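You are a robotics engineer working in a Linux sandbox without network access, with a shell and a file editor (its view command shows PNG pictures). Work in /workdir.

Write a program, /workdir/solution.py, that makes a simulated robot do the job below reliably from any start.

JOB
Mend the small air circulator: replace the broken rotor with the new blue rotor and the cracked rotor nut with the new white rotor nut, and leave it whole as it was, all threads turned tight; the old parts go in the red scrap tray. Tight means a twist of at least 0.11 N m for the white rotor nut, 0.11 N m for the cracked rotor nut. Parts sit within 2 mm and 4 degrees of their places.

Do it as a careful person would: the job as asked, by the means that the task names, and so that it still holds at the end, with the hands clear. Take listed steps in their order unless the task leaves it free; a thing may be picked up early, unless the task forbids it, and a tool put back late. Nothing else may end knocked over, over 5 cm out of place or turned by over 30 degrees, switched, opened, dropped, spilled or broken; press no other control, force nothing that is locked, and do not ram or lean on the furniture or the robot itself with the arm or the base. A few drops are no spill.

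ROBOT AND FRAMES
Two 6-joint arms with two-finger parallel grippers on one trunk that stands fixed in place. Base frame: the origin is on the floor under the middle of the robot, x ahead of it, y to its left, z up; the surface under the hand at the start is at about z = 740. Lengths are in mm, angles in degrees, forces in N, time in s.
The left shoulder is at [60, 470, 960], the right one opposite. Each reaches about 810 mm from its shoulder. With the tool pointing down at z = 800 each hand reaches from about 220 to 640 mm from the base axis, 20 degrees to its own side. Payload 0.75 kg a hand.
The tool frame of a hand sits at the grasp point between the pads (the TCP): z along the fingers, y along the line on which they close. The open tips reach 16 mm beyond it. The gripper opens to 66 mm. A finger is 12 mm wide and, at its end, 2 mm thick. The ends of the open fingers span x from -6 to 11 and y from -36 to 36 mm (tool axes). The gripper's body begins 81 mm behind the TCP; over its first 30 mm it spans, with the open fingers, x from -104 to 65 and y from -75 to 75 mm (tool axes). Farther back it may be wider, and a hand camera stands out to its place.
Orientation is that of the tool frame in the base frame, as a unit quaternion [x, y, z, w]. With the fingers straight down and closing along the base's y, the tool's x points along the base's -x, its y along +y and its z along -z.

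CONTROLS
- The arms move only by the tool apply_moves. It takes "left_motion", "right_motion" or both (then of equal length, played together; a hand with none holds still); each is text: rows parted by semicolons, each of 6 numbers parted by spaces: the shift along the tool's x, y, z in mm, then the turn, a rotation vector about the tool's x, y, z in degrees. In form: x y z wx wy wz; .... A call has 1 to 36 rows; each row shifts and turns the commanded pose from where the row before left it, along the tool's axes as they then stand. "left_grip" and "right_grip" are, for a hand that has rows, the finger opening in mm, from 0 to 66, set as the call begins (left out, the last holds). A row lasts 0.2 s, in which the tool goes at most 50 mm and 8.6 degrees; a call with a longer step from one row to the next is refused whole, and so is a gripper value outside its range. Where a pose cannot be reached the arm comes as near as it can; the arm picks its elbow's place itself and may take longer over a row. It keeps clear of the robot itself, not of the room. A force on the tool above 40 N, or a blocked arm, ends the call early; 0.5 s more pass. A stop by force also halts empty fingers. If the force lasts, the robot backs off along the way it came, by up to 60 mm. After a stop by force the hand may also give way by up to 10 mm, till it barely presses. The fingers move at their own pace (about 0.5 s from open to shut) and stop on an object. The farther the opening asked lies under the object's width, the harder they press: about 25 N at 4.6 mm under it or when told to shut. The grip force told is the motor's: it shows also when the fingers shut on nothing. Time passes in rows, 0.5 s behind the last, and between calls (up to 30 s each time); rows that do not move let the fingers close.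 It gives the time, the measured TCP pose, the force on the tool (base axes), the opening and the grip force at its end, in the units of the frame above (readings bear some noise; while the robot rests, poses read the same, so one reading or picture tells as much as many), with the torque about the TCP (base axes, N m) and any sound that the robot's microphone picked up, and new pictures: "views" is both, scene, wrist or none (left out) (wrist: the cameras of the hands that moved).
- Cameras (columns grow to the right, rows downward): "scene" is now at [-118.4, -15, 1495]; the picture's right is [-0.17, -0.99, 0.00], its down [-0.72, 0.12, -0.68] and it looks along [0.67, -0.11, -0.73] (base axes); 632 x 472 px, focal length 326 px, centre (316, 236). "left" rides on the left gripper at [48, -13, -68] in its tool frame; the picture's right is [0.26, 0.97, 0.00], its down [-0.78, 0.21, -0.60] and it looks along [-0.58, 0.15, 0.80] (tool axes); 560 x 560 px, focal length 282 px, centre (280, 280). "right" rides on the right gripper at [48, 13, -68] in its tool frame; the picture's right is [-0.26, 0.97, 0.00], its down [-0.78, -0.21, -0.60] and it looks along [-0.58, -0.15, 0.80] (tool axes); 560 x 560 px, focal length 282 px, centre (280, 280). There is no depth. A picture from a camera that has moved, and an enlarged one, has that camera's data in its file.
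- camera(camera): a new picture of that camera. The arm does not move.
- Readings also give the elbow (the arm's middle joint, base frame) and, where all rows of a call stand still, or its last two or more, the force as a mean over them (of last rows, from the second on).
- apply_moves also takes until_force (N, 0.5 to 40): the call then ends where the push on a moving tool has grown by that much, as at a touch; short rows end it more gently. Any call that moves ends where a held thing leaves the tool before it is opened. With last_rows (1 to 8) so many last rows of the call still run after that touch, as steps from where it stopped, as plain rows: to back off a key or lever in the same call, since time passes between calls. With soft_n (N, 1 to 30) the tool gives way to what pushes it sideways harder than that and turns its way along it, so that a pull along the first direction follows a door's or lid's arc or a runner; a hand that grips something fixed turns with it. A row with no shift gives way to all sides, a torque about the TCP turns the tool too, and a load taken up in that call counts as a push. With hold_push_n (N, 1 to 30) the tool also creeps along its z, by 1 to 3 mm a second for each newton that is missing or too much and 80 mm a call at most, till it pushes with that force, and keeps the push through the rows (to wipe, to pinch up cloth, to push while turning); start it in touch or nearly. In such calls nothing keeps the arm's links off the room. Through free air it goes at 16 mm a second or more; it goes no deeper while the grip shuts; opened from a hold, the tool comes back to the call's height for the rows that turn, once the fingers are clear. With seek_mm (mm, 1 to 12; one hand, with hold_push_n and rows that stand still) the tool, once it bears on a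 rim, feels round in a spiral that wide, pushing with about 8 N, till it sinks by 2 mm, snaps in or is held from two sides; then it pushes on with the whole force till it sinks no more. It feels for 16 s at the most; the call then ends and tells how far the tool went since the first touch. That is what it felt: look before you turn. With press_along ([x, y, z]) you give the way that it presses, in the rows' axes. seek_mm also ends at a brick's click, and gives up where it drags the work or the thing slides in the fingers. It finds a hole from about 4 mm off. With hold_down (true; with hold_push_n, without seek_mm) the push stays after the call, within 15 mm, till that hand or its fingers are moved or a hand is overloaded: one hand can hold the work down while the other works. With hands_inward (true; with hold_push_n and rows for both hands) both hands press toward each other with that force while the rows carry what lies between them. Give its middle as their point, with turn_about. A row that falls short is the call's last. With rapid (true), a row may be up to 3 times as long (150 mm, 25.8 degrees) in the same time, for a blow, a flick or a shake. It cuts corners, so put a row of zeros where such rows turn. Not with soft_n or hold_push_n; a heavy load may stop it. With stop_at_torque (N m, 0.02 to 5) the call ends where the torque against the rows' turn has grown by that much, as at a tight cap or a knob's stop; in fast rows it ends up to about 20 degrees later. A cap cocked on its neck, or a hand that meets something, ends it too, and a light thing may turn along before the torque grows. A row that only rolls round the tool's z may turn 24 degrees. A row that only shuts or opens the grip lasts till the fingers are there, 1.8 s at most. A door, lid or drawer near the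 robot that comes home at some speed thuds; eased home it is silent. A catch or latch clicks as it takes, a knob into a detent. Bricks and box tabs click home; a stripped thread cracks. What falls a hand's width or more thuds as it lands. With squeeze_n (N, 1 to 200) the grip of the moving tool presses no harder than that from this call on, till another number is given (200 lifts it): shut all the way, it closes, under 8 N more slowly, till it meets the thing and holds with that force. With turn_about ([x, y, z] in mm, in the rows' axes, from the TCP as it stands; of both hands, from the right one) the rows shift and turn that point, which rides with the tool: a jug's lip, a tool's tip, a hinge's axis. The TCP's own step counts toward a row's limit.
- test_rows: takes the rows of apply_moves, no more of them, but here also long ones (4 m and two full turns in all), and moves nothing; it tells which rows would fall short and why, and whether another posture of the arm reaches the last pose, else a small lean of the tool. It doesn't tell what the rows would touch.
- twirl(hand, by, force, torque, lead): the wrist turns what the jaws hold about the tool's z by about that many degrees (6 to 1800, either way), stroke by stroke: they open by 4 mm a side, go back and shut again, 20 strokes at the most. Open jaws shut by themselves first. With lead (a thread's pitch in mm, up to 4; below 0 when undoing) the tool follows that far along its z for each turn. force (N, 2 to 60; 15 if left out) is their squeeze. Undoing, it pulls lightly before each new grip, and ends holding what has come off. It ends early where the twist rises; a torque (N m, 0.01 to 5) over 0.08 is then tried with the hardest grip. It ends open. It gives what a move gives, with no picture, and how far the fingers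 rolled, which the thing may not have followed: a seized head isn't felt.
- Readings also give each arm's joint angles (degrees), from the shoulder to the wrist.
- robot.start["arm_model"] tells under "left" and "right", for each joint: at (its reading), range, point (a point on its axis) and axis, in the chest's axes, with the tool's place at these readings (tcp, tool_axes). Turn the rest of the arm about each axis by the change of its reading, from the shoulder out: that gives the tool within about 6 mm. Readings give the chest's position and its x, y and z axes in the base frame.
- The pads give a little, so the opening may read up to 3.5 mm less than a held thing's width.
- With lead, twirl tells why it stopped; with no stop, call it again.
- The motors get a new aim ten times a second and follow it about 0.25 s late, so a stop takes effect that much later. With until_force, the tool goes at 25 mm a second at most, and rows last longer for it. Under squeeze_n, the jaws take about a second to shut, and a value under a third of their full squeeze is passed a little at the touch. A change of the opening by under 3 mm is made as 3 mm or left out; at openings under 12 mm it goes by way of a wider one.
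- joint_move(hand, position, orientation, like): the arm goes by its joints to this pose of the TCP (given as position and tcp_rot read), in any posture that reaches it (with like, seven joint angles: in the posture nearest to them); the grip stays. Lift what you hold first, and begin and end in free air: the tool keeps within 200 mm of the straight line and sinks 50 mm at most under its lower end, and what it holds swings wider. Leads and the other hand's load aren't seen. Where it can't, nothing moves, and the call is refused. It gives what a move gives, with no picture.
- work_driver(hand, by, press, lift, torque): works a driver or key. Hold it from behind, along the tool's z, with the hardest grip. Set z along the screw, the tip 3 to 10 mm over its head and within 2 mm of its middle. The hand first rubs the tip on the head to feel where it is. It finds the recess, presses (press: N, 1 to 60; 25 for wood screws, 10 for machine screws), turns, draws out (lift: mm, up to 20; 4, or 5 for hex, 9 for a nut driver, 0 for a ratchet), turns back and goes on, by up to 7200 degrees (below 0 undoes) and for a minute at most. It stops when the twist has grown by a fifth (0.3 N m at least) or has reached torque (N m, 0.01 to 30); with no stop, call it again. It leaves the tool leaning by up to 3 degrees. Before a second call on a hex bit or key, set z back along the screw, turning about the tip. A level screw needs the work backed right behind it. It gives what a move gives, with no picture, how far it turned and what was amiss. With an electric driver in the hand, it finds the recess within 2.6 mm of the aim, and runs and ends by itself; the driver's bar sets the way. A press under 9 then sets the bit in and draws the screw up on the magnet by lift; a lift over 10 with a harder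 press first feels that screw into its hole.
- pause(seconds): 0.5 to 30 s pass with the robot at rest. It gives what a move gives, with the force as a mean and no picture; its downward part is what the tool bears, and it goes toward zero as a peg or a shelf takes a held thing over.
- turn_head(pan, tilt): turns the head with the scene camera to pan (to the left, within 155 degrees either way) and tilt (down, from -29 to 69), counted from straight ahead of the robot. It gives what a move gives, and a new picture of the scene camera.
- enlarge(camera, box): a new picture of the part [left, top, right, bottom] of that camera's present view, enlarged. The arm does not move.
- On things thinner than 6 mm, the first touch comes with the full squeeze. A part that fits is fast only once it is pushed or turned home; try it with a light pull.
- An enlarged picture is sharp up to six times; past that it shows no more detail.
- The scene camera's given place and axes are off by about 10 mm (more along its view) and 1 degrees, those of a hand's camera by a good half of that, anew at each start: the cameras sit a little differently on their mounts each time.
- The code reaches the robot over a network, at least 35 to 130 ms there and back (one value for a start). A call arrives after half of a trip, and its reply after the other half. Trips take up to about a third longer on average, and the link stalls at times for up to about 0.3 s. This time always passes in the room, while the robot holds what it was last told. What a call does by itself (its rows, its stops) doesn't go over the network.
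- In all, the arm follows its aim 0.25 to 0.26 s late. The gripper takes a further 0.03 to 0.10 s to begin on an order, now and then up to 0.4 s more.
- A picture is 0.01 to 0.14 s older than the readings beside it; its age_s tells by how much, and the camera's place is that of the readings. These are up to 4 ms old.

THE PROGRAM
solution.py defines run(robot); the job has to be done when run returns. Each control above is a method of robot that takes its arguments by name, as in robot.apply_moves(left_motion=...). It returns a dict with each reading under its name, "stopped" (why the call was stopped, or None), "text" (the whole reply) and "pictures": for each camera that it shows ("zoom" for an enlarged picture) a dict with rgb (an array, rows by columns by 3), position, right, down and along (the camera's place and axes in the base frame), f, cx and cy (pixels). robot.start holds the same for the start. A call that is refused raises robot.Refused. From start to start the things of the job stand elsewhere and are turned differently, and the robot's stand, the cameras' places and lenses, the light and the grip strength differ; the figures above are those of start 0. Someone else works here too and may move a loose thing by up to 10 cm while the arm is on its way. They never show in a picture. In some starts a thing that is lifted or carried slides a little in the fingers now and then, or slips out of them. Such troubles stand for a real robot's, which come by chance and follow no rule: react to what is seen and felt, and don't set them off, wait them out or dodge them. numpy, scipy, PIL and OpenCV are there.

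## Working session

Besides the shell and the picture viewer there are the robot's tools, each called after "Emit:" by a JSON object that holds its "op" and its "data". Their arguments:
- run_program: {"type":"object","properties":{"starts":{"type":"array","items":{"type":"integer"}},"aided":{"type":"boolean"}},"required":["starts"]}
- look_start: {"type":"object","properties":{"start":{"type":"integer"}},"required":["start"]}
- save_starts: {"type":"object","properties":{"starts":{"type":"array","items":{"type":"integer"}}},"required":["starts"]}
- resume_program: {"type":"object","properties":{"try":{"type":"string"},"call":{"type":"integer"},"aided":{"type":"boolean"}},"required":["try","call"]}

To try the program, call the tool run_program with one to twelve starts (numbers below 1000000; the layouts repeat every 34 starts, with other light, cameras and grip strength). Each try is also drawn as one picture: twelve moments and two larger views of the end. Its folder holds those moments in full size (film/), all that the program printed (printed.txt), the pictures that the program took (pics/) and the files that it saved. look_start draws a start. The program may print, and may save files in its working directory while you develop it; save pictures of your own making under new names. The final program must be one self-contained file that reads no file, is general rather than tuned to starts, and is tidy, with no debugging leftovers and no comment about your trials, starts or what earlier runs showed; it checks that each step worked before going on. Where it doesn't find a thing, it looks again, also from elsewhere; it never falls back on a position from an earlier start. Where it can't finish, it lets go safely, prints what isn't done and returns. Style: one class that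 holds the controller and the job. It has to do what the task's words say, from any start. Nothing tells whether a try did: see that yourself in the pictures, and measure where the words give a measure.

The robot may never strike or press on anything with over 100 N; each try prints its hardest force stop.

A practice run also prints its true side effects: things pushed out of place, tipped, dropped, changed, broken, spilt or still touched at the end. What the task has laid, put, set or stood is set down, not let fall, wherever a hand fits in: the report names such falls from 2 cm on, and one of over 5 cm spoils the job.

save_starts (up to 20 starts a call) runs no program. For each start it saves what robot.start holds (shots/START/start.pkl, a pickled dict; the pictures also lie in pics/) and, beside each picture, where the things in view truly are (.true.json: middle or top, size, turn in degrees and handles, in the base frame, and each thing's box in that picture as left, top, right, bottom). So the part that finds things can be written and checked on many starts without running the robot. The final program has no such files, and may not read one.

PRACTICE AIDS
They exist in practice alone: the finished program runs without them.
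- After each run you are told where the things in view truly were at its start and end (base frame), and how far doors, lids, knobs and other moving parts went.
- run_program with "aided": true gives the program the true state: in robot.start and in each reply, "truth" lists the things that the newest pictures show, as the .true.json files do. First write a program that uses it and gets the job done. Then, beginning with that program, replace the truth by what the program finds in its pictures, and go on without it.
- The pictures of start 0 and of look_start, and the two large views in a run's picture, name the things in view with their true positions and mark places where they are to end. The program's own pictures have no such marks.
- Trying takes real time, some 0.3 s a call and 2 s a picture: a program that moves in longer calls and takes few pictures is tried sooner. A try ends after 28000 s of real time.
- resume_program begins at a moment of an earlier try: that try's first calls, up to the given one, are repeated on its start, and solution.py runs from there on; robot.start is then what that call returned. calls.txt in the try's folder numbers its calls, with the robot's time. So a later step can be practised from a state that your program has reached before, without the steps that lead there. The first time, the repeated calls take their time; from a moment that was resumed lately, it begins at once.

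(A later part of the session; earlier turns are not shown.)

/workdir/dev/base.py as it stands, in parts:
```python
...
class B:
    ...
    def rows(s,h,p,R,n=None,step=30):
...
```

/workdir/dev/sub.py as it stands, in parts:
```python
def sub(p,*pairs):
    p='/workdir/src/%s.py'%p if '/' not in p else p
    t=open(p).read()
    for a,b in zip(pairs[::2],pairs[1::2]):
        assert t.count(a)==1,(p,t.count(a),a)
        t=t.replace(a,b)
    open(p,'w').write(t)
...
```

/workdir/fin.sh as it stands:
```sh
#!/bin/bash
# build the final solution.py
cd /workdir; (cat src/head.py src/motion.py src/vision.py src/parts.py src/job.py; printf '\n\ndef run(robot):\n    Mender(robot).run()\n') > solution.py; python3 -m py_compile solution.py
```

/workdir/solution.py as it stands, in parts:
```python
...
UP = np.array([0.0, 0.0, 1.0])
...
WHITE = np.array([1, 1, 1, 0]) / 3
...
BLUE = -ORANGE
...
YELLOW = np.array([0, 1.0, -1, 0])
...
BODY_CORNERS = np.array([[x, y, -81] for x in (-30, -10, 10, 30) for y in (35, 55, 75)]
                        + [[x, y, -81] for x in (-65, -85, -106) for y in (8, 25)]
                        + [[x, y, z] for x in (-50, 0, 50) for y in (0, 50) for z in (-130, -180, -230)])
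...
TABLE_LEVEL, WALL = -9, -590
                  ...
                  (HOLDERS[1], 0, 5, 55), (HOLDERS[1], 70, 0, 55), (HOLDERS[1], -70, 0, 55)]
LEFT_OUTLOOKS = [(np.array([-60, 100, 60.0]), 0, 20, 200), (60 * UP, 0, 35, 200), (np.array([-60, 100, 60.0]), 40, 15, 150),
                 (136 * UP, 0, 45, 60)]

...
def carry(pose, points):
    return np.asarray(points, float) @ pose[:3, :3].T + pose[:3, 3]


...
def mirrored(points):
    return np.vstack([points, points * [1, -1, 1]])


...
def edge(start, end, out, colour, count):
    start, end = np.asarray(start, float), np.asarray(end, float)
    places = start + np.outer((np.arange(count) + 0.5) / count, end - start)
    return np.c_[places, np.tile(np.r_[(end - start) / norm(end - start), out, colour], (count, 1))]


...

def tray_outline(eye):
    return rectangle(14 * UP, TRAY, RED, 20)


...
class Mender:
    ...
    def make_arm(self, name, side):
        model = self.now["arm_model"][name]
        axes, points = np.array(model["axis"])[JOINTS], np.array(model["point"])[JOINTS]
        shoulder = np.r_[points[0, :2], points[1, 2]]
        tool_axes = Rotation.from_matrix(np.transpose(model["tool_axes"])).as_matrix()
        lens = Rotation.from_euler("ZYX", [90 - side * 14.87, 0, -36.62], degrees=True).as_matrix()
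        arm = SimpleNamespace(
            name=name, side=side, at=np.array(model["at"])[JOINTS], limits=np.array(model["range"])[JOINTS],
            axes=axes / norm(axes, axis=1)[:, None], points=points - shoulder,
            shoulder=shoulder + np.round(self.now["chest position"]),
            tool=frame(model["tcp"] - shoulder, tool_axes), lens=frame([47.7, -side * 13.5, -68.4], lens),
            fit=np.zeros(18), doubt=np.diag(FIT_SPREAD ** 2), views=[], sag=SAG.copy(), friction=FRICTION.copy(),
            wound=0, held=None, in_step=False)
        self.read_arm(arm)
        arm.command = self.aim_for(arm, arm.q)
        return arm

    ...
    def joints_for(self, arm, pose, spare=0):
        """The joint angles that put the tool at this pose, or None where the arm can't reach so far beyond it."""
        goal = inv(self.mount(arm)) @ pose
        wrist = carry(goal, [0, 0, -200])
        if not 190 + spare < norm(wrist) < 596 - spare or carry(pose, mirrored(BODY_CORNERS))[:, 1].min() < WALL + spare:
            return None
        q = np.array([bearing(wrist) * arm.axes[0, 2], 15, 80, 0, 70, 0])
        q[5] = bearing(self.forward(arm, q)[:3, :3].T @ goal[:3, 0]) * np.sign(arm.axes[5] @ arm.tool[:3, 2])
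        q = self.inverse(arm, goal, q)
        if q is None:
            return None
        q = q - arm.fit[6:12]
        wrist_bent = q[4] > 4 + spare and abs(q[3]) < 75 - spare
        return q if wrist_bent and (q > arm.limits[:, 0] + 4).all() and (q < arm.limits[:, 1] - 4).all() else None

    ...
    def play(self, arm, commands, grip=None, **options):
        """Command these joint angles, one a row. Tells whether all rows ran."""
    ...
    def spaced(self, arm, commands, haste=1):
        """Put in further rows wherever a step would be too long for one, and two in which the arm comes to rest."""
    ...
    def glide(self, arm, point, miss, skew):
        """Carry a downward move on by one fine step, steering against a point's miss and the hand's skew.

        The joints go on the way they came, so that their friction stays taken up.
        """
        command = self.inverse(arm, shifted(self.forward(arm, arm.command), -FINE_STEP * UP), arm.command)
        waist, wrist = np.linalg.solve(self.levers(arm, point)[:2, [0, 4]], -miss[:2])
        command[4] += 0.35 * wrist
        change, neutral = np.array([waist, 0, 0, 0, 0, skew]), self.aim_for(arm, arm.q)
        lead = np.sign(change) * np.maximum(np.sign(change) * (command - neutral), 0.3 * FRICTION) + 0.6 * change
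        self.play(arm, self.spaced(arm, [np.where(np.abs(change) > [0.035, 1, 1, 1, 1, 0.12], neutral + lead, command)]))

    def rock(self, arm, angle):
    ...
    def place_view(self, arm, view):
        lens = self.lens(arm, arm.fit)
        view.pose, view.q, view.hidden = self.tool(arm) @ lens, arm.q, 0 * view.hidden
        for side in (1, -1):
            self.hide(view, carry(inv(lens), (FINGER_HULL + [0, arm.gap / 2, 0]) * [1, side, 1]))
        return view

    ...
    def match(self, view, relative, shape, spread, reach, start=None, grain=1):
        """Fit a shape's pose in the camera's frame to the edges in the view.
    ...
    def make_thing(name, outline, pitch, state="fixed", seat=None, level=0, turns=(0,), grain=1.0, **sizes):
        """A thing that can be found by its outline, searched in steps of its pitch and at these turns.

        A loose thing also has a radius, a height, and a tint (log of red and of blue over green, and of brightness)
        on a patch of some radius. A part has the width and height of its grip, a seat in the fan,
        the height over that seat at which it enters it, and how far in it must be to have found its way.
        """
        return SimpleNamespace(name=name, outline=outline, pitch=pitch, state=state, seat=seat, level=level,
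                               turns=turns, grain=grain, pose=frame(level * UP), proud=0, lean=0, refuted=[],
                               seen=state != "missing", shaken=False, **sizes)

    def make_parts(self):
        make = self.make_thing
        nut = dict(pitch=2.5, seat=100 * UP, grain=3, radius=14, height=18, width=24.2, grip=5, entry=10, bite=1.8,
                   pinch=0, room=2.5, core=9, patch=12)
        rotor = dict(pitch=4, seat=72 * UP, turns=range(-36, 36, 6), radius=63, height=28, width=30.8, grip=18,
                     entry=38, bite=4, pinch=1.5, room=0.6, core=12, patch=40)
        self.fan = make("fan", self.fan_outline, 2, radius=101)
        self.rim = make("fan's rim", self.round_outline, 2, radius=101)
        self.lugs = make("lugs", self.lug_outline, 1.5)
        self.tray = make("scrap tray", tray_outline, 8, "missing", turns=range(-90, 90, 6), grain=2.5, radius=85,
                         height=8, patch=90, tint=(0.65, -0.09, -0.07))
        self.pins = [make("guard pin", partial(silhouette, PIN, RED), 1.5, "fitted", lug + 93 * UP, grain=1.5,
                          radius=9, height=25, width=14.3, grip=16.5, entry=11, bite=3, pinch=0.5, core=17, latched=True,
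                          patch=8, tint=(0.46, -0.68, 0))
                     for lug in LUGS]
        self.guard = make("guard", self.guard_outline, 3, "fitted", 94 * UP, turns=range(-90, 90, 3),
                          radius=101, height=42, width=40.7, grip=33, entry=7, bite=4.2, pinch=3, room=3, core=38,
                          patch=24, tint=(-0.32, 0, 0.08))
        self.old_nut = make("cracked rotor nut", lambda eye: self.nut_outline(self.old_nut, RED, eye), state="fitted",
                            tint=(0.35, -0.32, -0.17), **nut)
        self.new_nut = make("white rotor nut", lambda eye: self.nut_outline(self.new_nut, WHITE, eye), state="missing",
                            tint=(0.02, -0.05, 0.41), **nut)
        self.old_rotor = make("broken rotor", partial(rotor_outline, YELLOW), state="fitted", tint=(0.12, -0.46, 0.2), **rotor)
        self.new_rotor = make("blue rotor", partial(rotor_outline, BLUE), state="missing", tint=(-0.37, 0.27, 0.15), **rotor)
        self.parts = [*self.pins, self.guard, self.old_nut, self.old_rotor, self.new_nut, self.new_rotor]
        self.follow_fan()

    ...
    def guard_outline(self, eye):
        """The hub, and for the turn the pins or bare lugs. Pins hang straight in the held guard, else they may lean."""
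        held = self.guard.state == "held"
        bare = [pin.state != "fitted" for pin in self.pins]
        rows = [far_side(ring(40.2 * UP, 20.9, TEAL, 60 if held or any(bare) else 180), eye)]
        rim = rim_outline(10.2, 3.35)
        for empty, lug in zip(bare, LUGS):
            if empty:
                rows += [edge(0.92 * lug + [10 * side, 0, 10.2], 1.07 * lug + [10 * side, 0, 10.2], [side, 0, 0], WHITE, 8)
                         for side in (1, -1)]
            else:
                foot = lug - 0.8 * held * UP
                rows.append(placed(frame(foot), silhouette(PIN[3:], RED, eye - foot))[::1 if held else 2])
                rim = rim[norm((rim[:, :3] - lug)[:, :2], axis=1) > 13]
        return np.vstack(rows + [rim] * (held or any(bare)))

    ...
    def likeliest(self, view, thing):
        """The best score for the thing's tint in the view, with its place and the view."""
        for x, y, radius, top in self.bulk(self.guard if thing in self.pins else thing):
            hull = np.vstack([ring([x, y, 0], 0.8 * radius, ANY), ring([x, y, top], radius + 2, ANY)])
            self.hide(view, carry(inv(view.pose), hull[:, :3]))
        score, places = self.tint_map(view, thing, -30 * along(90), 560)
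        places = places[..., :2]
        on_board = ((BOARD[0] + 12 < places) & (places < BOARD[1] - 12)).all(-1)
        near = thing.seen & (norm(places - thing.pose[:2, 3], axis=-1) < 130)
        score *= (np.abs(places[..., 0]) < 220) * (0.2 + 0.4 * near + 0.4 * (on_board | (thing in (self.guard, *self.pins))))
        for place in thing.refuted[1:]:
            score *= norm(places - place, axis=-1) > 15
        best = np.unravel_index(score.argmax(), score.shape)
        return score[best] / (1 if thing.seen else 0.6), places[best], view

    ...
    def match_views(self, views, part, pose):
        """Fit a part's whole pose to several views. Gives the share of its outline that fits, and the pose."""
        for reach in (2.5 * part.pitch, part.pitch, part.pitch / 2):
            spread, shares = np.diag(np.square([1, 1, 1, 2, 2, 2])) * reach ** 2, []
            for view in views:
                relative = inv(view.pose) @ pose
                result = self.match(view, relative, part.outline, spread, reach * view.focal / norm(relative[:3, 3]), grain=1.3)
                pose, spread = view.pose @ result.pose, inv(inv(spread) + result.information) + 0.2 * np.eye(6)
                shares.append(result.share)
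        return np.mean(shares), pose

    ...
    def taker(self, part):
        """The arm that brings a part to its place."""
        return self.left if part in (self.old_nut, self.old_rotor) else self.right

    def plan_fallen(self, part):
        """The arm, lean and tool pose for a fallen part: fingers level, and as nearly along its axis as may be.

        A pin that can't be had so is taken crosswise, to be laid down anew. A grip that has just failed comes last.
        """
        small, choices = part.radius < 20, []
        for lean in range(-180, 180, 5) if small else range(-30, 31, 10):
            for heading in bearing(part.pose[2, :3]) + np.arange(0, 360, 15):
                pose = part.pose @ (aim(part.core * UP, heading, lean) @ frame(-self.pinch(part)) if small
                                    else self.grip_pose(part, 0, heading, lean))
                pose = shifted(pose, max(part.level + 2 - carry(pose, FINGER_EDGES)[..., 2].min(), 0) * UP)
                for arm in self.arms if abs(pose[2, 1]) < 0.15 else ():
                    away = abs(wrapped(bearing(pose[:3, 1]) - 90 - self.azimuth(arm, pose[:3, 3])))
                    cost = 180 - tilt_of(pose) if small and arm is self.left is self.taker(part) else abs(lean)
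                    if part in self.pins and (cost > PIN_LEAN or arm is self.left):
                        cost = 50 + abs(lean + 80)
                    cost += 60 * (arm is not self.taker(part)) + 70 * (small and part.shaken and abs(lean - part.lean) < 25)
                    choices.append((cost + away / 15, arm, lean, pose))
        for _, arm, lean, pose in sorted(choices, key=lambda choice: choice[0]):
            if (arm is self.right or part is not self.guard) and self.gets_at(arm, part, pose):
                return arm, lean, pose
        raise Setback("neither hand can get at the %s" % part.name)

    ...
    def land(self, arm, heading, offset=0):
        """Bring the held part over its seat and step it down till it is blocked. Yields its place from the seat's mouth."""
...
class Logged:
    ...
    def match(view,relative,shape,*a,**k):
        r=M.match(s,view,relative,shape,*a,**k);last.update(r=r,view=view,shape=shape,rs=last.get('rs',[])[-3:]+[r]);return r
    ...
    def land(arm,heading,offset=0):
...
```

```bash
cd /workdir && sed -n 1,360p src/job.py
```

```text
    # ------------------------------------------------------------------ handling

    def approach(self, arm, part, heading, lean, roll=0):
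        """Look at the part from just above, and bring the open fingers round it. Gives their pose there."""
        fitted = part.state == "fitted"
        for _ in range(3):
            place = part.pose[:3, 3]
            pose = self.grip_pose(part, place, heading, lean, roll)
            self.travel(arm, self.raised(arm, pose, pose[2, 3] + HOVER), grip=part.width + 14)
            if fitted and part not in self.pins:
                self.confirm(arm, self.rim)
            if not (part is self.guard and fitted or self.sight(arm, part, 7 if fitted else 30)):
                if part not in self.pins and (part.shaken or not fitted):
                    part.state = "fallen" if fitted or part.refuted else "missing"
                    part.refuted.append(place[:2])
                part.shaken = True
                raise Setback("the %s isn't where it was seen" % part.name)
            if norm(part.pose[:3, 3] - place) < 10:
                break
        part.refuted.clear()
        pose = self.grip_pose(part, part.pose[:3, 3], heading, lean, roll)
        if part.level < 50 and self.clearance(arm, part, pose) < 2:
            raise Setback("there is no room for the hand at the %s" % part.name)
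        self.close_in(arm, part, pose)
        return pose

    def close_in(self, arm, part, pose):
        if not (self.move(arm, pose) and self.centre(arm, self.pinch(part), carry(pose, self.pinch(part)))):
            raise Setback("the fingers met something on the way to the %s" % part.name)

    def seize(self, arm, part, pose):
        """Sink the open fingers to this pose or till they touch, and take the part: so deep, it may slide a little."""
        self.lower(arm, self.pinch(part), carry(pose, self.pinch(part)), 1)
        self.shut_on(arm, part)
        self.take_over(arm, part)

    def shut_on(self, arm, part):
        self.set_grip(arm, 0)
        if abs(arm.gap - part.width) > 3.2:
            self.set_grip(arm, part.width + 14)
            raise Setback("the fingers didn't close on the %s" % part.name)

    def take_over(self, arm, part):
        """Note that the part now rides with the hand, midway between the pads."""
        part.in_hand = inv(self.tool(arm)) @ part.pose
        part.in_hand[1, 3] -= carry(part.in_hand, (part.grip + 5) * UP)[1]
        arm.held, part.state, part.shaken = part, "held", False

    def pick(self, arm, part, plan):
        height = part.entry + 15 if part.state == "fitted" else 15
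        self.seize(arm, part, shifted(self.approach(arm, part, plan.headings[0], plan.lean), -part.room * UP))
        if part is self.guard and part.level > 50 and self.holds_fast(arm, 6):
            self.release(arm, "fitted", part.level)
            for pin in self.pins:
                pin.latched = None
            raise Setback("the guard is still held by a pin")
        self.lift(arm, height)

    def lift(self, arm, height):
        """Lift the part just taken, and draw it out if it lay under the fan's rim."""
        self.rise(arm, height)
        place, fan = arm.held.pose[:3, 3], self.bulk(arm.held)[:len(FAN_BULK)]
        overlap = (fan[:, 2] - norm(fan[:, :2] - place[:2], axis=1)).max() + arm.held.radius + 4
        if overlap > 0 and place[2] < 20:
            self.move(arm, shifted(self.tool(arm), 1.5 * overlap * along(bearing(place[:2] - fan[0, :2]))), free=False)

    def release(self, arm, state, level):
        part, arm.held = arm.held, None
        pose = self.tool(arm) @ part.in_hand
        part.pose, part.level, part.state = upright(np.r_[pose[:2, 3], level], turn_of(pose)), level, state
        self.set_grip(arm, part.width + 14)
        self.follow_fan()
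        self.rise(arm, part.height - part.grip + 10)

    def set_down(self, arm, target, heading):
        part = arm.held
        self.travel(arm, shifted(self.carry_pose(part, target, heading), 30 * UP))
        stands = (self.measure_hold(arm) or part is self.guard) and part not in self.pins
        self.move(arm, shifted(self.carry_pose(part, target, heading), -0.5 * UP), pace=10, free=False)
        self.release(arm, "loose" if stands else "fallen", target[2, 3])

    def land(self, arm, heading, offset=0):
        """Bring the held part over its seat and step it down till it is blocked. Yields its place from the seat's mouth."""
        part = arm.held

        def over(height):
            place = self.seat_of(part) + offset + (part.entry + height) * UP
            return self.carry_pose(part, frame(place, self.fan.pose[:3, :3]), heading)

        self.travel(arm, over(24))
        if not self.measure_hold(arm):
            raise Setback("the %s isn't seen in the fingers" % part.name)
        if part is self.new_nut:
            self.confirm(arm, self.rim, 8)
        elif part in self.pins:
            self.sight(arm, self.guard, 6)
        self.move(arm, over(12))
        foot, mouth = part.in_hand[:3, 3], self.seat_of(part) + part.entry * UP
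        place, lag = carry(self.tool(arm), foot) - mouth, 0
        while lag < (4 if self.now[arm.name + "_wrist_force"][2] > 3.5 else 16) and not self.stop:
            yield place
            skew = turn_of(inv(self.fan.pose) @ self.tool(arm) @ part.in_hand) * (heading is None)
            self.glide(arm, foot, (place - offset) * (place[2] > 0), skew * (place[2] > 0))
            before, place = place, carry(self.tool(arm), foot) - mouth
            lag = max(0, lag + FINE_STEP - (before - place)[2])

    def insert(self, arm, heading):
        """Put the held part into its seat. Where it is blocked, come down anew on the likeliest untried spot."""
        part = arm.held
        spots = np.array([[x, y, 0] for x in range(-12, 13) for y in range(-12, 13)]) / 3
        odds = np.exp(-norm(spots, axis=1) ** 2 / 3.5)
        for _ in range(7):
            for place in self.land(arm, heading, spots[(np.exp(-norm(spots[:, None] - spots, axis=2) ** 4) @ odds).argmax()]):
                if place[2] < -part.bite - (6 if part in self.pins else 2.5):
                    break
            depth = -place[2]
            if part is self.new_nut and depth > -1:
                mouth = self.seat_of(part) + part.entry * UP
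                depth = mouth[2] - self.lower(arm, part.in_hand[:3, 3], mouth + np.r_[place[:2], -4.5], 4)
            if depth > part.bite or part is self.new_nut and depth > -1 and self.holds_fast(arm):
                return
            odds *= 1 - 0.85 * np.exp(-norm((spots - place)[:, :2], axis=1) ** 4)
        raise Setback("the %s doesn't go into its place" % part.name)

    def pin_depths(self):
        """How deep in their holes the pins that hang in the held guard should be."""
        guard = inv(self.fan.pose) @ self.tool(self.right) @ self.guard.in_hand
        return self.guard.seat[2] + self.guard.entry - carry(guard, LUGS)[:, 2]

    def pin_patches(self):
        """How the pins in the held guard look from the hand: the log of their brightness, on a dark ground."""
        view = self.look(self.right)
        view.pose, view.hidden = inv(self.tool(self.right) @ self.guard.in_hand) @ view.pose, 0 * view.hidden
        patches = [self.level_view(view, lug + 17 * UP, 24, 0.5) for lug in LUGS]
        return np.array([shown * (colours @ [1, 0, -1.8, 0] > 0.06) * (4 + np.log(colours[..., 0] + 0.05))
                         for colours, shown, _ in patches])

    def pins_enter(self):
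        """Step the guard down till both pins are well into their holes. Tells whether they still hang as they did."""
        hanging, checked = None, 1.3
        for _ in self.land(self.right, None):
            depths = self.pin_depths()
            if hanging is None:
                hanging = self.pin_patches()
                if not hanging.any((1, 2)).all():
                    raise Setback("a pin is missing from the guard")
            elif depths.max() > checked + 0.5:
                patches, checked = self.pin_patches(), depths.max()
                if ((np.abs(patches - hanging) > 0.25).sum((1, 2)) > (patches + hanging > 0).sum((1, 2)) / 3 + 10).any():
                    break
                if depths.min() > 2.8:
                    return True
        return False

    def land_guard(self):
        """Lower the guard onto the fan. A pin left beside its hole would topple, so draw back from any such landing."""
        arm, guard = self.right, self.guard
        for _ in range(8):
            if self.pins_enter():
                foot = guard.in_hand[:3, 3]
                goal = np.r_[carry(self.tool(arm), foot)[:2], self.seat_of(guard)[2] - 2]
                self.lower(arm, foot, goal, 3)
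                if self.pin_depths().min() < guard.entry - 1.5:
                    self.rock(arm, 1.5)
                    self.lower(arm, foot, goal, 4)
                if self.pin_depths().min() > guard.bite:
                    return
        raise Setback("the guard doesn't go into its place")

    def holds_fast(self, arm, force=4):
        """Pull lightly on the held part. Tells whether it stayed; otherwise the hand is a little higher now."""
        foot = arm.held.in_hand[:3, 3]
        low = carry(self.tool(arm), foot)
        for pull in range(0, force + 1, 2):
            self.creep(arm, foot, low + 5 * UP, -pull)
            if carry(self.tool(arm), foot)[2] > low[2] + 2.8:
                return False
        self.relax(arm)
        return True

    def need(self, arm, part, places, leans=range(0, 51, 5)):
        plan = self.plan(arm, part, places, leans)
        if plan is None:
            raise Setback("the %s hand finds no way to hold the %s" % (arm.name, part.name))
        self.park(self.other(arm))
        return plan

    def carry_to(self, arm, part, place):
        """Pick the part up unless it is in the hand. Gives the heading for holding it at the place."""
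        if arm.held is not part:
            plan = self.need(arm, part, [part.pose[:3, 3], place])
            part.lean = plan.lean
            self.pick(arm, part, plan)
        return self.need(arm, part, [place], [part.lean]).headings[0]

    def bring_within_reach(self, arm, part, place, leans):
        """Have a part stand where this arm can pick it up for the place, moving it with either arm if need be."""
        if arm.held is not part and not self.plan(arm, part, [part.pose[:3, 3], place], leans):
            plans = [(plan.lean, k) for k, other in enumerate(self.arms)
                     if (plan := self.plan(other, part, [part.pose[:3, 3]]))]
            if not plans:
                raise Setback("neither hand can get at the %s" % part.name)
            self.set_aside(self.arms[min(plans)[1]], part)
            self.retrieve(part)

    def set_aside(self, arm, part):
        """Set a part down: the guard on the next of its rests, any other where the hands reach it. A pin is laid flat."""
        if part in self.pins:
            self.hold_anyhow(part, part.lean - np.copysign(80, part.lean))
        spot = next(self.rests) if part is self.guard else self.free_spot(arm, part)
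        heading = self.carry_to(arm, part, spot)
        if part is self.guard:
            if self.tool(arm)[1, 3] > GUARD_GATE[1]:
                self.travel(arm, self.carry_pose(part, frame(self.fan.pose[:3, 3] + GUARD_GATE), None))
            self.skim(spot)
        self.set_down(arm, frame(spot), None if part is self.guard else heading)

    def hold_anyhow(self, part, lean):
        """Have a small part set down with the hand near this lean, whichever way up that leaves it."""
        part.lean = np.clip(lean, -30, 45)
        part.in_hand = inv(self.grip_pose(self.new_nut, 0, 0, part.lean))

    def skim(self, place):
        """Beside the fan, carry the guard low: a long fall would throw its loose pins out."""
        arm, guard = self.right, self.guard
        self.rise(arm, GUARD_GATE[2] - carry(self.tool(arm), guard.in_hand[:3, 3])[2])
        self.move(arm, self.carry_pose(guard, frame(np.r_[place[:2], GUARD_GATE[2]]), None))

    # ------------------------------------------------------------------ fallen parts

    def retrieve(self, part):
        """Find a part that is missing. One that has fallen is stood up again; a pin goes back into the guard."""
        if part.state == "missing":
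            self.search(part)
        for _ in range(5):
            if part.state != "fallen" or len(part.refuted) > 6:
                break
            seen = self.examine(part)
            if part in self.pins and self.under_guard(part, seen):
                self.set_aside(self.right, self.guard)
            elif seen:
                part.state = self.state_of(part)
                if part.state == "fallen":
                    self.stand_up(part)
        if part.state == "fallen":
            raise Setback("the fallen %s %s" % (part.name, "isn't found" if part.refuted else "doesn't stand up"))

    def under_guard(self, pin, seen):
        """Whether the resting guard covers a fallen pin, or may be what hides it."""
        middle = carry(inv(self.guard.pose) @ pin.pose, pin.core * UP * seen)
        return norm(middle[:2]) < 92 and middle[2] < 14 or len(pin.refuted) in (3, 5)

    def state_of(self, part):
        """What has become of a fallen part, by the pose in which it was seen."""
        place, middle = part.pose[:3, 3], carry(part.pose, part.core * UP)
        if part in (self.old_nut, self.old_rotor) and self.beside_tray(middle) < -0.8 * part.radius and middle[2] < 30:
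            return "scrapped"
        if tilt_of(part.pose) > (25 if part.radius < 20 else 3):
            return "fallen"
        if part is self.old_nut and norm((place - self.seat_of(part))[:2]) < 3:
            part.proud = np.clip(place[2] - part.seat[2], 1, THREAD_LENGTH)
            return "fitted"
        return "loose" if abs(place[2] - part.level) < 4 and part not in (self.guard, *self.pins) else "fallen"

    def stand_up(self, part):
        """Pick a part up however it lies. Unless it can go to its place so, set it down to be had more easily."""
        arm, part.lean, pose = self.plan_fallen(part)
        part.shaken = True
        self.park(self.other(arm))
        self.travel(arm, pose @ frame(-2 * HOVER * UP), grip=part.width + 14)
        self.close_in(arm, part, pose)
        self.seize(arm, part, pose)
        if part is self.guard and part.in_hand[1, 1] < 0:
            part.in_hand = part.in_hand @ upright(0, 180)
        self.lift(arm, 25)
        goes_in = part in self.pins and arm is self.right and abs(part.lean) <= PIN_LEAN
        if goes_in and self.plan(arm, part, [self.seat_of(part)], [part.lean]):
            self.insert(arm, self.carry_to(arm, part, self.seat_of(part)))
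            self.release(arm, "fitted", part.level)
        elif part.radius > 20 or part in self.pins:
            self.set_aside(arm, part)
        elif arm is self.left is self.taker(part):
            self.hold_anyhow(part, 0)
        else:
            self.hold_anyhow(part, part.lean)
            self.set_aside(arm, part)
            part.state = "fallen"

    def check_pins(self):
        """See whether the guard on its rest has both pins, and put back any that fell out."""
        arm, guard = self.right, self.guard
        for _ in range(5):
            self.travel(arm, self.outlook(arm, guard.pose[:3, 3], 0, 0, 150), grip=66)
            view = self.look(arm)
            for span in (20, 7):
                if not self.locate(view, guard, 30):
                    guard.state = "fallen"
                    raise Setback("the guard isn't seen on its rest")
                for pin in self.pins:
                    if self.blob_map(view, RED, self.seat_of(pin) + 20 * UP, 8, span, 1)[0].max() > 0.1:
                        pin.state = "fitted"
                    elif pin.state == "fitted":
                        pin.state, pin.pose = "fallen", guard.pose
            if all(pin.state == "fitted" for pin in self.pins):
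                return
            self.retrieve(next(pin for pin in self.pins if pin.state != "fitted"))
        raise Setback("a guard pin doesn't stay in its lug")

    # ------------------------------------------------------------------ turning

    def stand_over(self, part, roll):
        """Bring the open right hand round a part on the fan's axis, as upright as the reach allows."""
        heading = self.azimuth(self.right, part.pose[:3, 3])
        part.lean = self.least_lean(part, heading, 15)
        self.park(self.left)
        self.approach(self.right, part, heading, part.lean, roll)

    def twist(self, part, roll, push=0, pace=21):
        """Roll the right hand to this angle from its arm's bearing, while it pushes down on the part."""
        arm = self.right
        path = np.linspace(arm.q, np.r_[arm.q[:5], -roll], int(abs(roll + arm.q[5]) / pace) + 2)
        self.follow(arm, [arm.q] * (2 if push else 0) + list(path), wound=self.winding(arm, self.pinch(part), push),
                    rapid=True)
        if self.stop and "left the tool" not in self.stop:
            raise Setback("the hand was stopped at the %s" % part.name)

    def let_go(self, part):
        self.relax(self.right)
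        self.set_grip(self.right, part.width + 14)

    def wrench(self, part, turn, push):
        """Turn a part on the fan's axis while pushing down on it. Gives how far the fan turned along."""
        before = turn_of(self.fan.pose)
        self.stand_over(part, -turn / 2)
        self.shut_on(self.right, part)
        self.twist(part, turn / 2, push, pace=4)
        self.let_go(part)
        self.fan.pose = self.fan.pose @ upright(0, turn / 2)
        self.survey()
        return wrapped(turn_of(self.fan.pose) - before)

    def turn_fan_back(self):
        """Turn the closed fan by the guard's hub to how it stood; should the hub slip, bear some of its weight."""
        for pull in (1, 2, 3, 4):
            turn = turn_of(self.fan.pose)
            if abs(turn) > 12:
                self.wrench(self.guard, -turn, -pull)
        if abs(turn_of(self.fan.pose)) > 25:
            raise Setback("the fan doesn't turn back on its board")

    def swing_back(self, nut, roll):
        """Let go of the nut, turn the open hand back and centre it for the next stroke."""
        arm, point = self.right, self.pinch(nut)
        self.let_go(nut)
        self.twist(nut, roll)
        if not self.sight(arm, self.rim, 6):
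            self.confirm(arm, self.rim, 24)
        if not self.centre(arm, point, carry(self.grip_pose(nut, nut.pose[:3, 3], 0, nut.lean), point)):
            raise Setback("the hand doesn't come to rest round the %s" % nut.name)
```

```bash
cd /workdir && sed -n 361,720p src/job.py
```

```text
    def follow_thread(self, nut, turn):
        nut.proud = np.clip(nut.proud + turn / 360 * THREAD_PITCH, 0, THREAD_LENGTH)
        self.follow_fan()

    def unscrew(self):
        arm, nut = self.right, self.old_nut
        self.survey()
        for push in (10, 16, 22) if nut.proud == 0 else ():
            turned = self.wrench(nut, 28, push)
            if turned < 8:
                break
            self.wrench(nut, -turned, 0)
        self.stand_over(nut, -STROKE)
        turns = nut.proud / THREAD_PITCH
        while turns < 2 * THREAD_LENGTH / THREAD_PITCH:
            self.shut_on(arm, nut)
            self.twist(nut, STROKE, 8)
            self.follow_thread(nut, 2 * STROKE)
            turns += STROKE / 180
            if turns > THREAD_LENGTH / THREAD_PITCH + 0.7 and self.comes_off(nut):
                return
            self.swing_back(nut, -STROKE)
        raise Setback("the cracked nut doesn't come off")

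    def comes_off(self, nut):
        """Lift the gripped nut a little, and keep it if the fan stays behind."""
        arm, low = self.right, self.tool(self.right)
        self.take_over(arm, nut)
        for _ in range(3):
            self.rise(arm, 9)
            if self.tool(arm)[2, 3] > low[2, 3] + 5 and self.sight(arm, self.rim, 4):
                nut.lean, nut.in_hand = 0, frame(nut.in_hand[:3, 3], aim(0, 0)[:3, :3])
                self.rise(arm, 12)
                return True
        self.move(arm, low, free=False)
        arm.held, nut.state = None, "fitted"
        return False

    def screw_on(self):
        """Run the white nut down till its twist shows it tight, and find it tight again under a new grip."""
        arm, nut = self.right, self.new_nut
        self.survey()
        self.stand_over(nut, STROKE)
        tight = False
        for _ in range(14):
            self.shut_on(arm, nut)
            if nut.proud - STROKE / 180 * THREAD_PITCH > 0.5:
                self.turn_down(nut, STROKE, -STROKE, 21)
            else:
                was_tight = tight
                end, tight = self.feel_down(nut, 3 if tight else 10)
                if was_tight and tight and STROKE - end < 40:
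                    self.let_go(nut)
                    return
            self.swing_back(nut, STROKE)
        raise Setback("the white nut doesn't get tight")

    def turn_down(self, nut, start, end, pace):
        """Turn the nut on with the fan pressed down. Gives its twist beyond the wrist's usual friction."""
        self.twist(nut, end, 10, pace)
        self.follow_thread(nut, end - start)
        self.twists.append(self.now["right_ft_torque"][2])
        return self.twists[-1] - np.median(self.twists)

    def feel_down(self, nut, step):
        """Make a stroke in short steps till the twist is high, or stays raised as the fan slips.

        Gives the last roll, and whether that happened.
        """
        roll, raised = STROKE, 0
        start = self.tool(self.right)
        while roll - step >= -STROKE and norm((self.tool(self.right) - start)[:2, 3]) < 7:
            twist = self.turn_down(nut, roll, roll - step, 8)
            roll, raised = roll - step, raised + step if twist > TIGHT else 0
            if twist > 1.8 * TIGHT or raised > 22:
                return roll, True
            step = 3.5 if twist > 0.6 * TIGHT else min(2 * step, 10)
        return roll, False

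    # ------------------------------------------------------------------ the steps

    def prepare(self):
        for arm in self.arms:
            self.park(arm)
        if not self.right.views:
            self.find_fan()
            self.calibrate(self.right, RIGHT_OUTLOOKS)
            self.park(self.right)
        if not self.left.views:
            self.calibrate(self.left, LEFT_OUTLOOKS)
        for thing in (self.new_nut, self.new_rotor, self.tray):
            self.search(thing)

    def loosen_pin(self, pin):
        """Draw a pin out of its catch, and leave it standing in the guard's lug to ride along."""
        for _ in range(3 if pin.latched is not False else 0):
            self.pry_pin(pin)
            if not pin.latched:
                pin.latched = False
                return
        if pin.latched:
            raise Setback("the guard pin doesn't come loose")

    def pry_pin(self, pin):
        """Grip the pin with the fingertips on the lug and lean the hand back, so that they lever it out.

        That force stays within the fan, which a pull would tip.
        """
        arm, point, place, heading = self.right, self.pinch(pin), self.seat_of(pin), turn_of(self.fan.pose)
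        if self.least_lean(pin, heading) > 3:
            heading += np.copysign(45, self.azimuth(arm, place) - heading)
        self.park(self.left)
        self.approach(arm, pin, heading, self.least_lean(pin, heading))
        self.set_grip(arm, pin.width + 4)
        self.lower(arm, point, np.r_[pin.pose[:2, 3], pin.level + 13], 4)
        self.shut_on(arm, pin)
        start, pivot, leaned = self.tool(arm), carry(self.tool(arm), point), 0
        for loose in (not pin.latched for _ in range(6)):
            self.lean_over(start, pivot, heading, leaned + np.array([1.3, 2.7, 4]), self.winding(arm, point, 5))
            leaned += 4
            if loose and (leaned > 12 or pin.latched is False):
                break
        low = carry(self.tool(arm), point)
        for pull in (0, 2):
            if not pin.latched and carry(self.tool(arm), point)[2] < low[2] + 0.8:
                self.creep(arm, point, low + 2 * UP, -pull)
        self.lower(arm, point, low + 2.5 * UP, 2)
        self.relax(arm)
        self.set_grip(arm, pin.width + 10)
        if norm(carry(self.tool(arm), point)[:2] - low[:2]) > 2.5:
            self.settle(arm, point, low + 1.5 * UP, 1.5, 3)
        self.rise(arm, 20)

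    def lean_over(self, start, pivot, heading, angles, wound):
        """Lean the right hand from its starting pose through these angles, about a pivot."""
        arm = self.right
        path = [self.joints_for(arm, frame(pivot, spin(along(heading - 90) * angle)) @ shifted(start, -pivot))
                for angle in angles]
        self.follow(arm, [arm.q] + [q for q in path if q is not None], wound=wound)

    def lay_guard_aside(self):
        if self.guard.state == "fitted":
            for pin in self.pins:
                self.loosen_pin(pin)
            self.survey()
            self.set_aside(self.right, self.guard)
        self.retrieve(self.guard)
        self.check_pins()

    def scrap(self, part, offset):
        """Lay an old part in the tray with the left hand, and see that it is there."""
        arm = self.left
        self.retrieve(part)
        if part is self.old_nut and part.state == "fitted":
            self.unscrew()
            self.set_aside(self.right, part)
            self.retrieve(part)
        if part.state != "scrapped":
            self.bring_within_reach(arm, part, carry(self.tray.pose, offset), range(0, 36, 5))
            heading = self.carry_to(arm, part, carry(self.tray.pose, offset))
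            self.travel(arm, self.raised(arm, self.carry_pose(part, self.tray.pose @ frame(offset), heading), 150))
            self.find_tray()
            self.set_down(arm, self.tray.pose @ frame(offset), heading)
            part.state = "scrapped"
        self.check_tray([part])

    def find_tray(self):
        for _ in range(2):
            view = self.overview()
            if self.locate(view, self.tray, 110):
                return view
            self.search(self.tray)
        raise Setback("the scrap tray isn't seen clearly")

    def check_tray(self, parts):
        self.park(self.left)
        view = self.find_tray()
        for part in parts:
            score, places = self.tint_map(view, part, self.tray.pose[:3, 3], 140)
            best = np.unravel_index(score.argmax(), score.shape)
            if score[best] < 0.15 or self.beside_tray(places[best]) > -8:
                part.state = "fallen"
                raise Setback("the %s isn't seen in the tray" % part.name)

    def fit_rotor(self):
        """The rotor in the hand hides the fan, so the fan is measured first."""
        arm, rotor = self.right, self.new_rotor
        self.retrieve(rotor)
        self.bring_within_reach(arm, rotor, self.seat_of(rotor), range(0, 21, 5))
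        self.survey()
        heading = self.carry_to(arm, rotor, self.seat_of(rotor))
        self.insert(arm, heading)
        self.move(arm, self.carry_pose(rotor, frame(self.seat_of(rotor)), heading), pace=6, free=False)
        self.release(arm, "fitted", rotor.seat[2])
        self.check_seat(rotor)

    def check_seat(self, part):
        """Look from above the fan whether the part sits right down in its place."""
        self.survey()
        part.shaken = not self.sight(self.right, part, 4) or norm(part.pose[:3, 3] - self.seat_of(part)) > 3
        if part.shaken:
            raise Setback("the %s isn't seen sitting in its place" % part.name)

    def fit_nut(self):
        if self.new_nut.state != "fitted":
            self.start_nut()
        self.screw_on()
        self.check_seat(self.new_nut)

    def start_nut(self):
        arm, nut = self.right, self.new_nut
        self.retrieve(nut)
        self.bring_within_reach(arm, nut, self.seat_of(nut), range(0, 21, 5))
        heading = self.carry_to(arm, nut, self.seat_of(nut))
        for _ in range(3):
            self.insert(arm, heading)
            foot = nut.in_hand[:3, 3]
            axis = frame(carry(self.tool(arm), foot))
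            turned = axis @ upright(0, -30) @ inv(axis) @ self.tool(arm)
            self.move(arm, turned, free=False, wound=self.winding(arm, foot, 6))
            if self.holds_fast(arm):
                nut.proud = THREAD_LENGTH
                self.release(arm, "fitted", nut.seat[2])
                return
        raise Setback("the white nut doesn't take the thread")

    def fit_guard(self):
        """The guard in the hand hides the fan, so the fan is measured first."""
        arm, guard = self.right, self.guard
        self.lay_guard_aside()
        self.survey()
        self.carry_to(arm, guard, self.seat_of(guard))
        self.skim(self.fan.pose[:3, 3] + GUARD_GATE)
        self.land_guard()
        self.relax(arm)
        self.release(arm, "fitted", guard.seat[2])
        self.check_seat(guard)
        for pin in self.pins:
            if not self.sight(arm, pin, 4):
                self.inspect_pin(pin)

    def fasten_guard(self):
        for _ in range(2):
            for pin in self.pins[::-1]:
                if not pin.latched:
                    self.press_pin(pin)
            self.turn_fan_back()

    def inspect_pin(self, pin):
        """Bring the open right hand over a pin, and measure it where it stands in its lug."""
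        arm = self.right
        plan = self.need(arm, pin, [self.seat_of(pin)])
        pose = aim(self.seat_of(pin) + pin.height * UP, plan.headings[0], plan.lean) @ frame(-FINGERTIP)
        self.travel(arm, self.raised(arm, pose, pose[2, 3] + 14), grip=pin.width + 14)
        self.confirm(arm, pin, 7)

    def press_pin(self, pin):
        """Press the pin with the shut fingertips till its catch is heard, or it bears more than any catch would."""
        arm, top, tip = self.right, self.seat_of(pin) + 24.5 * UP, FINGERTIP
        self.inspect_pin(pin)
        self.set_grip(arm, 0)
        self.settle(arm, tip, pin.pose[:3, 3] + 30 * UP, 1, 5)
        for force in (8, 16, 26):
            if not pin.latched:
                height = self.lower(arm, tip, np.r_[pin.pose[:2, 3], top[2] - 4], force)
                pin.latched = pin.latched or force > 20 and self.now["right_wrist_force"][2] > 15 and height < top[2] + 2
        self.relax(arm)
        self.rise(arm, 20)
        if not pin.latched:
            raise Setback("the guard pin doesn't snap home")

    def check_all(self):
        """Look once more at the closed fan and the tray, and bring the hands clear."""
        for part, offset in self.scrap_places():
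            if part.state != "scrapped":
                self.scrap(part, offset)
        self.check_seat(self.guard)
        self.park(self.right)
        self.check_tray([self.old_nut, self.old_rotor])

    def scrap_places(self):
        return [(self.old_nut, [-75, 0, TRAY_FLOOR]), (self.old_rotor, [30, 0, TRAY_FLOOR])]

    def steps(self):
        return [("finding the fan and the parts", self.prepare),
                ("taking off the guard", self.lay_guard_aside),
                *[("putting the %s in the tray" % part.name, partial(self.scrap, part, offset))
                  for part, offset in self.scrap_places()],
                ("fitting the blue rotor", self.fit_rotor),
                ("screwing the white nut on tight", self.fit_nut),
                ("fitting the guard", self.fit_guard),
                ("pressing the guard pins home", self.fasten_guard),
                ("checking the work", self.check_all)]

    # ------------------------------------------------------------------ the job

    def withdraw(self):
        """Stop pressing and bring both hands clear of the work."""
        for arm in self.arms:
            if self.tool(arm)[2, 3] < 150:
                self.relax(arm)
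                if not arm.held and arm.gap > 5:
                    self.set_grip(arm, min(arm.gap + 5, 66))
                self.rise(arm, 40)
        for arm in self.arms:
            self.park(arm)

    def recover(self):
        """After a setback, draw back, empty the hands and see whether the fan still stands where it did."""
        for arm in self.arms:
            arm.sag, arm.friction = arm.sag * (SAG != 0), FRICTION
        self.withdraw()
        if self.right.views:
            before = self.fan.pose
            if self.locate(self.overview(), self.rim, 110) and norm((self.fan.pose - before)[:2, 3]) < 8:
                self.fan.pose = before
                self.follow_fan()
            for arm in self.arms:
                if arm.held:
                    self.set_aside(arm, arm.held)
            if self.guard.state != "fallen":
                self.survey()

    def attempt(self, name, step):
        for tries in range(8):
            try:
                if tries:
                    self.recover()
                step()
                return True
            except (Setback, ValueError, cv2.error) as setback:
                print("While %s: %s." % (name, setback))
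        return False

    def give_up(self):
        """Set down whatever is in the hands, and bring them clear."""
        with suppress(Setback):
            self.withdraw()
        for arm in self.arms:
            for _ in range(3):
                with suppress(Setback):
                    if arm.held:
                        self.set_aside(arm, arm.held)
            with suppress(Setback):
                self.park(arm)

    def run(self):
        steps = self.steps()
        for k, (name, step) in enumerate(steps):
            if not self.attempt(name, step):
                self.give_up()
                print("Not done: %s." % "; ".join(name for name, _ in steps[k:]))
                return
        print("The air circulator is mended.")
```

```bash
cd /workdir && ./fin.sh && awk 'length>120{print FILENAME":"FNR": "length}' src/*.py; python3 - <<'E'
import ast,re,collections
s=open('solution.py').read()
t=ast.parse(s)
names=[n.name for n in ast.walk(t) if isinstance(n,ast.FunctionDef)]
names+= [x.id for n in t.body if isinstance(n,ast.Assign) for tt in n.targets for x in ast.walk(tt) if isinstance(x,ast.Name)]
for n in names:
    if len(re.findall(r'\b'+n+r'\b',s))<2: print('unused',n)
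# unused args / locals
for f in ast.walk(t):
    if isinstance(f,ast.FunctionDef):
        loads={x.id for x in ast.walk(f) if isinstance(x,ast.Name) and isinstance(x.ctx,ast.Load)}
        st={x.id for x in ast.walk(f) if isinstance(x,ast.Name) and isinstance(x.ctx,ast.Store)}|{a.arg for a in f.args.args}
        for n in st-loads-{'_'}: print(f.name,'unused var',n)
attrs=collections.Counter(x.attr for x in ast.walk(t) if isinstance(x,ast.Attribute) and isinstance(x.ctx,ast.Load))
for c in ast.walk(t):
    if isinstance(c,ast.Call) and getattr(c.func,'id','') in('SimpleNamespace','dict','make'):
        for k in c.keywords:
            if k.arg and not attrs[k.arg]: print('attr never read',k.arg)
E
python3 -m pyflakes solution.py 2>&1 | head; cat dev/sub.py; wc solution.py
```

```text
src/head.py:76: 124
src/job.py:84: 124
src/job.py:114: 126
src/job.py:150: 121
src/job.py:208: 122
src/job.py:627: 121
src/motion.py:76: 121
src/motion.py:307: 121
src/parts.py:28: 121
src/parts.py:38: 127
src/parts.py:39: 125
src/parts.py:71: 123
src/parts.py:198: 125
src/parts.py:264: 128
src/parts.py:368: 124
unused __init__
tray_outline unused var eye
shown unused var self
attr never read side
python3.13: No module named pyflakes
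def sub(p,*pairs):
    p='/workdir/src/%s.py'%p if '/' not in p else p
    t=open(p).read()
    for a,b in zip(pairs[::2],pairs[1::2]):
        assert t.count(a)==1,(p,t.count(a),a)
        t=t.replace(a,b)
    open(p,'w').write(t)
def cut(p,a,b,new):
    p='/workdir/src/%s.py'%p if '/' not in p else p
    t=open(p).read();i=t.index(a);j=t.index(b,i);open(p,'w').write(t[:i]+new+t[j:])
  2018  12534 104375 solution.py
```

```bash
cd /workdir && grep -n "\.side\b" dev/*.py | head; python3 - <<'E'
exec(open('/workdir/dev/sub.py').read())
sub('head',
'''LEFT_OUTLOOKS = [(np.array([-60, 100, 60.0]), 0, 20, 200), (60 * UP, 0, 35, 200), (np.array([-60, 100, 60.0]), 40, 15, 150),
                 (136 * UP, 0, 45, 60)]''',
'''LEFT_OUTLOOKS = [(np.array([-60, 100, 60.0]), 0, 20, 200), (60 * UP, 0, 35, 200),
                 (np.array([-60, 100, 60.0]), 40, 15, 150), (136 * UP, 0, 45, 60)]''',
'''def tray_outline(eye):
    return''','''def tray_outline(eye):
    """The tray's rim, which shows the same to any eye."""
    return''')
sub('motion',
'name=name, side=side, at=','name=name, at=',
'''        wrist = carry(goal, [0, 0, -200])
        if not 190 + spare < norm(wrist) < 596 - spare or carry(pose, mirrored(BODY_CORNERS))[:, 1].min() < WALL + spare:
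''','''        wrist, body = carry(goal, [0, 0, -200]), carry(pose, mirrored(BODY_CORNERS))
        if not 190 + spare < norm(wrist) < 596 - spare or body[:, 1].min() < WALL + spare:
''',
'''        self.play(arm, self.spaced(arm, [np.where(np.abs(change) > [0.035, 1, 1, 1, 1, 0.12], neutral + lead, command)]))
''','''        command = np.where(np.abs(change) > [0.035, 1, 1, 1, 1, 0.12], neutral + lead, command)
        self.play(arm, self.spaced(arm, [command]))
''')
sub('parts',
'''        on a patch of some radius. A part has the width and height of its grip, a seat in the fan,
        the height over that seat at which it enters it, and how far in it must be to have found its way.
''','''        on a patch of some radius, centred at the height of its core. A part is gripped across its width, at the
        height of its grip or deeper by its room, with its axis at the pinch along the pads. It has a seat in the fan,
        enters that from the height of its entry, and has found its way once it is in by its bite.
''',
'''                          radius=9, height=25, width=14.3, grip=16.5, entry=11, bite=3, pinch=0.5, core=17, latched=True,
                          patch=8, tint=(0.46, -0.68, 0))''',
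'''                          radius=9, height=25, width=14.3, grip=16.5, entry=11, bite=3, pinch=0.5, core=17,
                          patch=8, tint=(0.46, -0.68, 0), latched=True)''',
'''partial(rotor_outline, YELLOW), state="fitted", tint=(0.12, -0.46, 0.2), **rotor)''',
'''partial(rotor_outline, YELLOW), state="fitted",
                              tint=(0.12, -0.46, 0.2), **rotor)''',
'''partial(rotor_outline, BLUE), state="missing", tint=(-0.37, 0.27, 0.15), **rotor)''',
'''partial(rotor_outline, BLUE), state="missing",
                              tint=(-0.37, 0.27, 0.15), **rotor)''',
'''                rows += [edge(0.92 * lug + [10 * side, 0, 10.2], 1.07 * lug + [10 * side, 0, 10.2], [side, 0, 0], WHITE, 8)
                         for side in (1, -1)]''',
'''                for side in (1, -1):
                    flank = [10 * side, 0, 10.2]
                    rows.append(edge(0.92 * lug + flank, 1.07 * lug + flank, [side, 0, 0], WHITE, 8))''',
'''        score *= (np.abs(places[..., 0]) < 220) * (0.2 + 0.4 * near + 0.4 * (on_board | (thing in (self.guard, *self.pins))))
''','''        likely = on_board | (thing in (self.guard, *self.pins))
        score *= (np.abs(places[..., 0]) < 220) * (0.2 + 0.4 * near + 0.4 * likely)
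''',
'''                result = self.match(view, relative, part.outline, spread, reach * view.focal / norm(relative[:3, 3]), grain=1.3)
''','''                pixels = reach * view.focal / norm(relative[:3, 3])
                result = self.match(view, relative, part.outline, spread, pixels, grain=1.3)
''',
'''                    cost += 60 * (arm is not self.taker(part)) + 70 * (small and part.shaken and abs(lean - part.lean) < 25)
''','''                    failed = small and part.shaken and abs(lean - part.lean) < 25
                    cost += 60 * (arm is not self.taker(part)) + 70 * failed
''')
sub('job',
'"""Bring the held part over its seat and step it down till it is blocked. Yields its place from the seat\'s mouth."""',
'"""Bring the held part over its seat and step it down till it is blocked. Yields its place from the mouth."""',
'''            for place in self.land(arm, heading, spots[(np.exp(-norm(spots[:, None] - spots, axis=2) ** 4) @ odds).argmax()]):
''','''            likeliest = spots[(np.exp(-norm(spots[:, None] - spots, axis=2) ** 4) @ odds).argmax()]
            for place in self.land(arm, heading, likeliest):
''',
'''                if ((np.abs(patches - hanging) > 0.25).sum((1, 2)) > (patches + hanging > 0).sum((1, 2)) / 3 + 10).any():
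''','''                changed, covered = np.abs(patches - hanging) > 0.25, patches + hanging > 0
                if (changed.sum((1, 2)) > covered.sum((1, 2)) / 3 + 10).any():
''',
'"""Set a part down: the guard on the next of its rests, any other where the hands reach it. A pin is laid flat."""',
'"""Set a part down: the guard on its next rest, any other where the hands reach it. A pin is laid flat."""',
'''                pin.latched = pin.latched or force > 20 and self.now["right_wrist_force"][2] > 15 and height < top[2] + 2
''','''                bears = force > 20 and self.now["right_wrist_force"][2] > 15
                pin.latched = pin.latched or bears and height < top[2] + 2
''')
E
./fin.sh; awk 'length>120{print FILENAME":"FNR": "length}' src/*.py; grep -n -i "start\|trial\|debug\|truth\|open(" solution.py | grep -v "def \|start, end\|start +\|- start" | head -30
```

```text
dev/lagstat.py:21:            if c is not None and c0 is not None: rows.append(np.r_[arm.side,int(run.split('start')[1]),i,len(R),arm.q,arm.q-q0,c-arm.q,c-c0,norm(s.forward(arm,arm.q)[:2,3]),r[a+'_wrist_force'],tau(s,arm,r)])
240:        self.now = robot.start
727:        step = np.zeros(6) if start is None else start
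813:        start = self.first_guess(view, relative, spread) if blur > 3 and len(arm.views) < 3 else None
814:        result = self.match(view, relative, self.scene_outline, 2 * spread, np.clip(3 * blur, 5, 12), start)
1049:        starts = [(2, 0), (5, 0), (10, 0)] + [(4, turn) for turn in (-3, 3) if part is self.guard]
1051:                                 np.eye(6)[5] * turn, part.grain) for reach, turn in starts),
1742:        start = self.tool(self.right)
1788:        start, pivot, leaned = self.tool(arm), carry(self.tool(arm), point), 0
1790:            self.lean_over(start, pivot, heading, leaned + np.array([1.3, 2.7, 4]), self.winding(arm, point, 5))
1806:        """Lean the right hand from its starting pose through these angles, about a pivot."""
1808:        path = [self.joints_for(arm, frame(pivot, spin(along(heading - 90) * angle)) @ shifted(start, -pivot))
1877:            self.start_nut()
```

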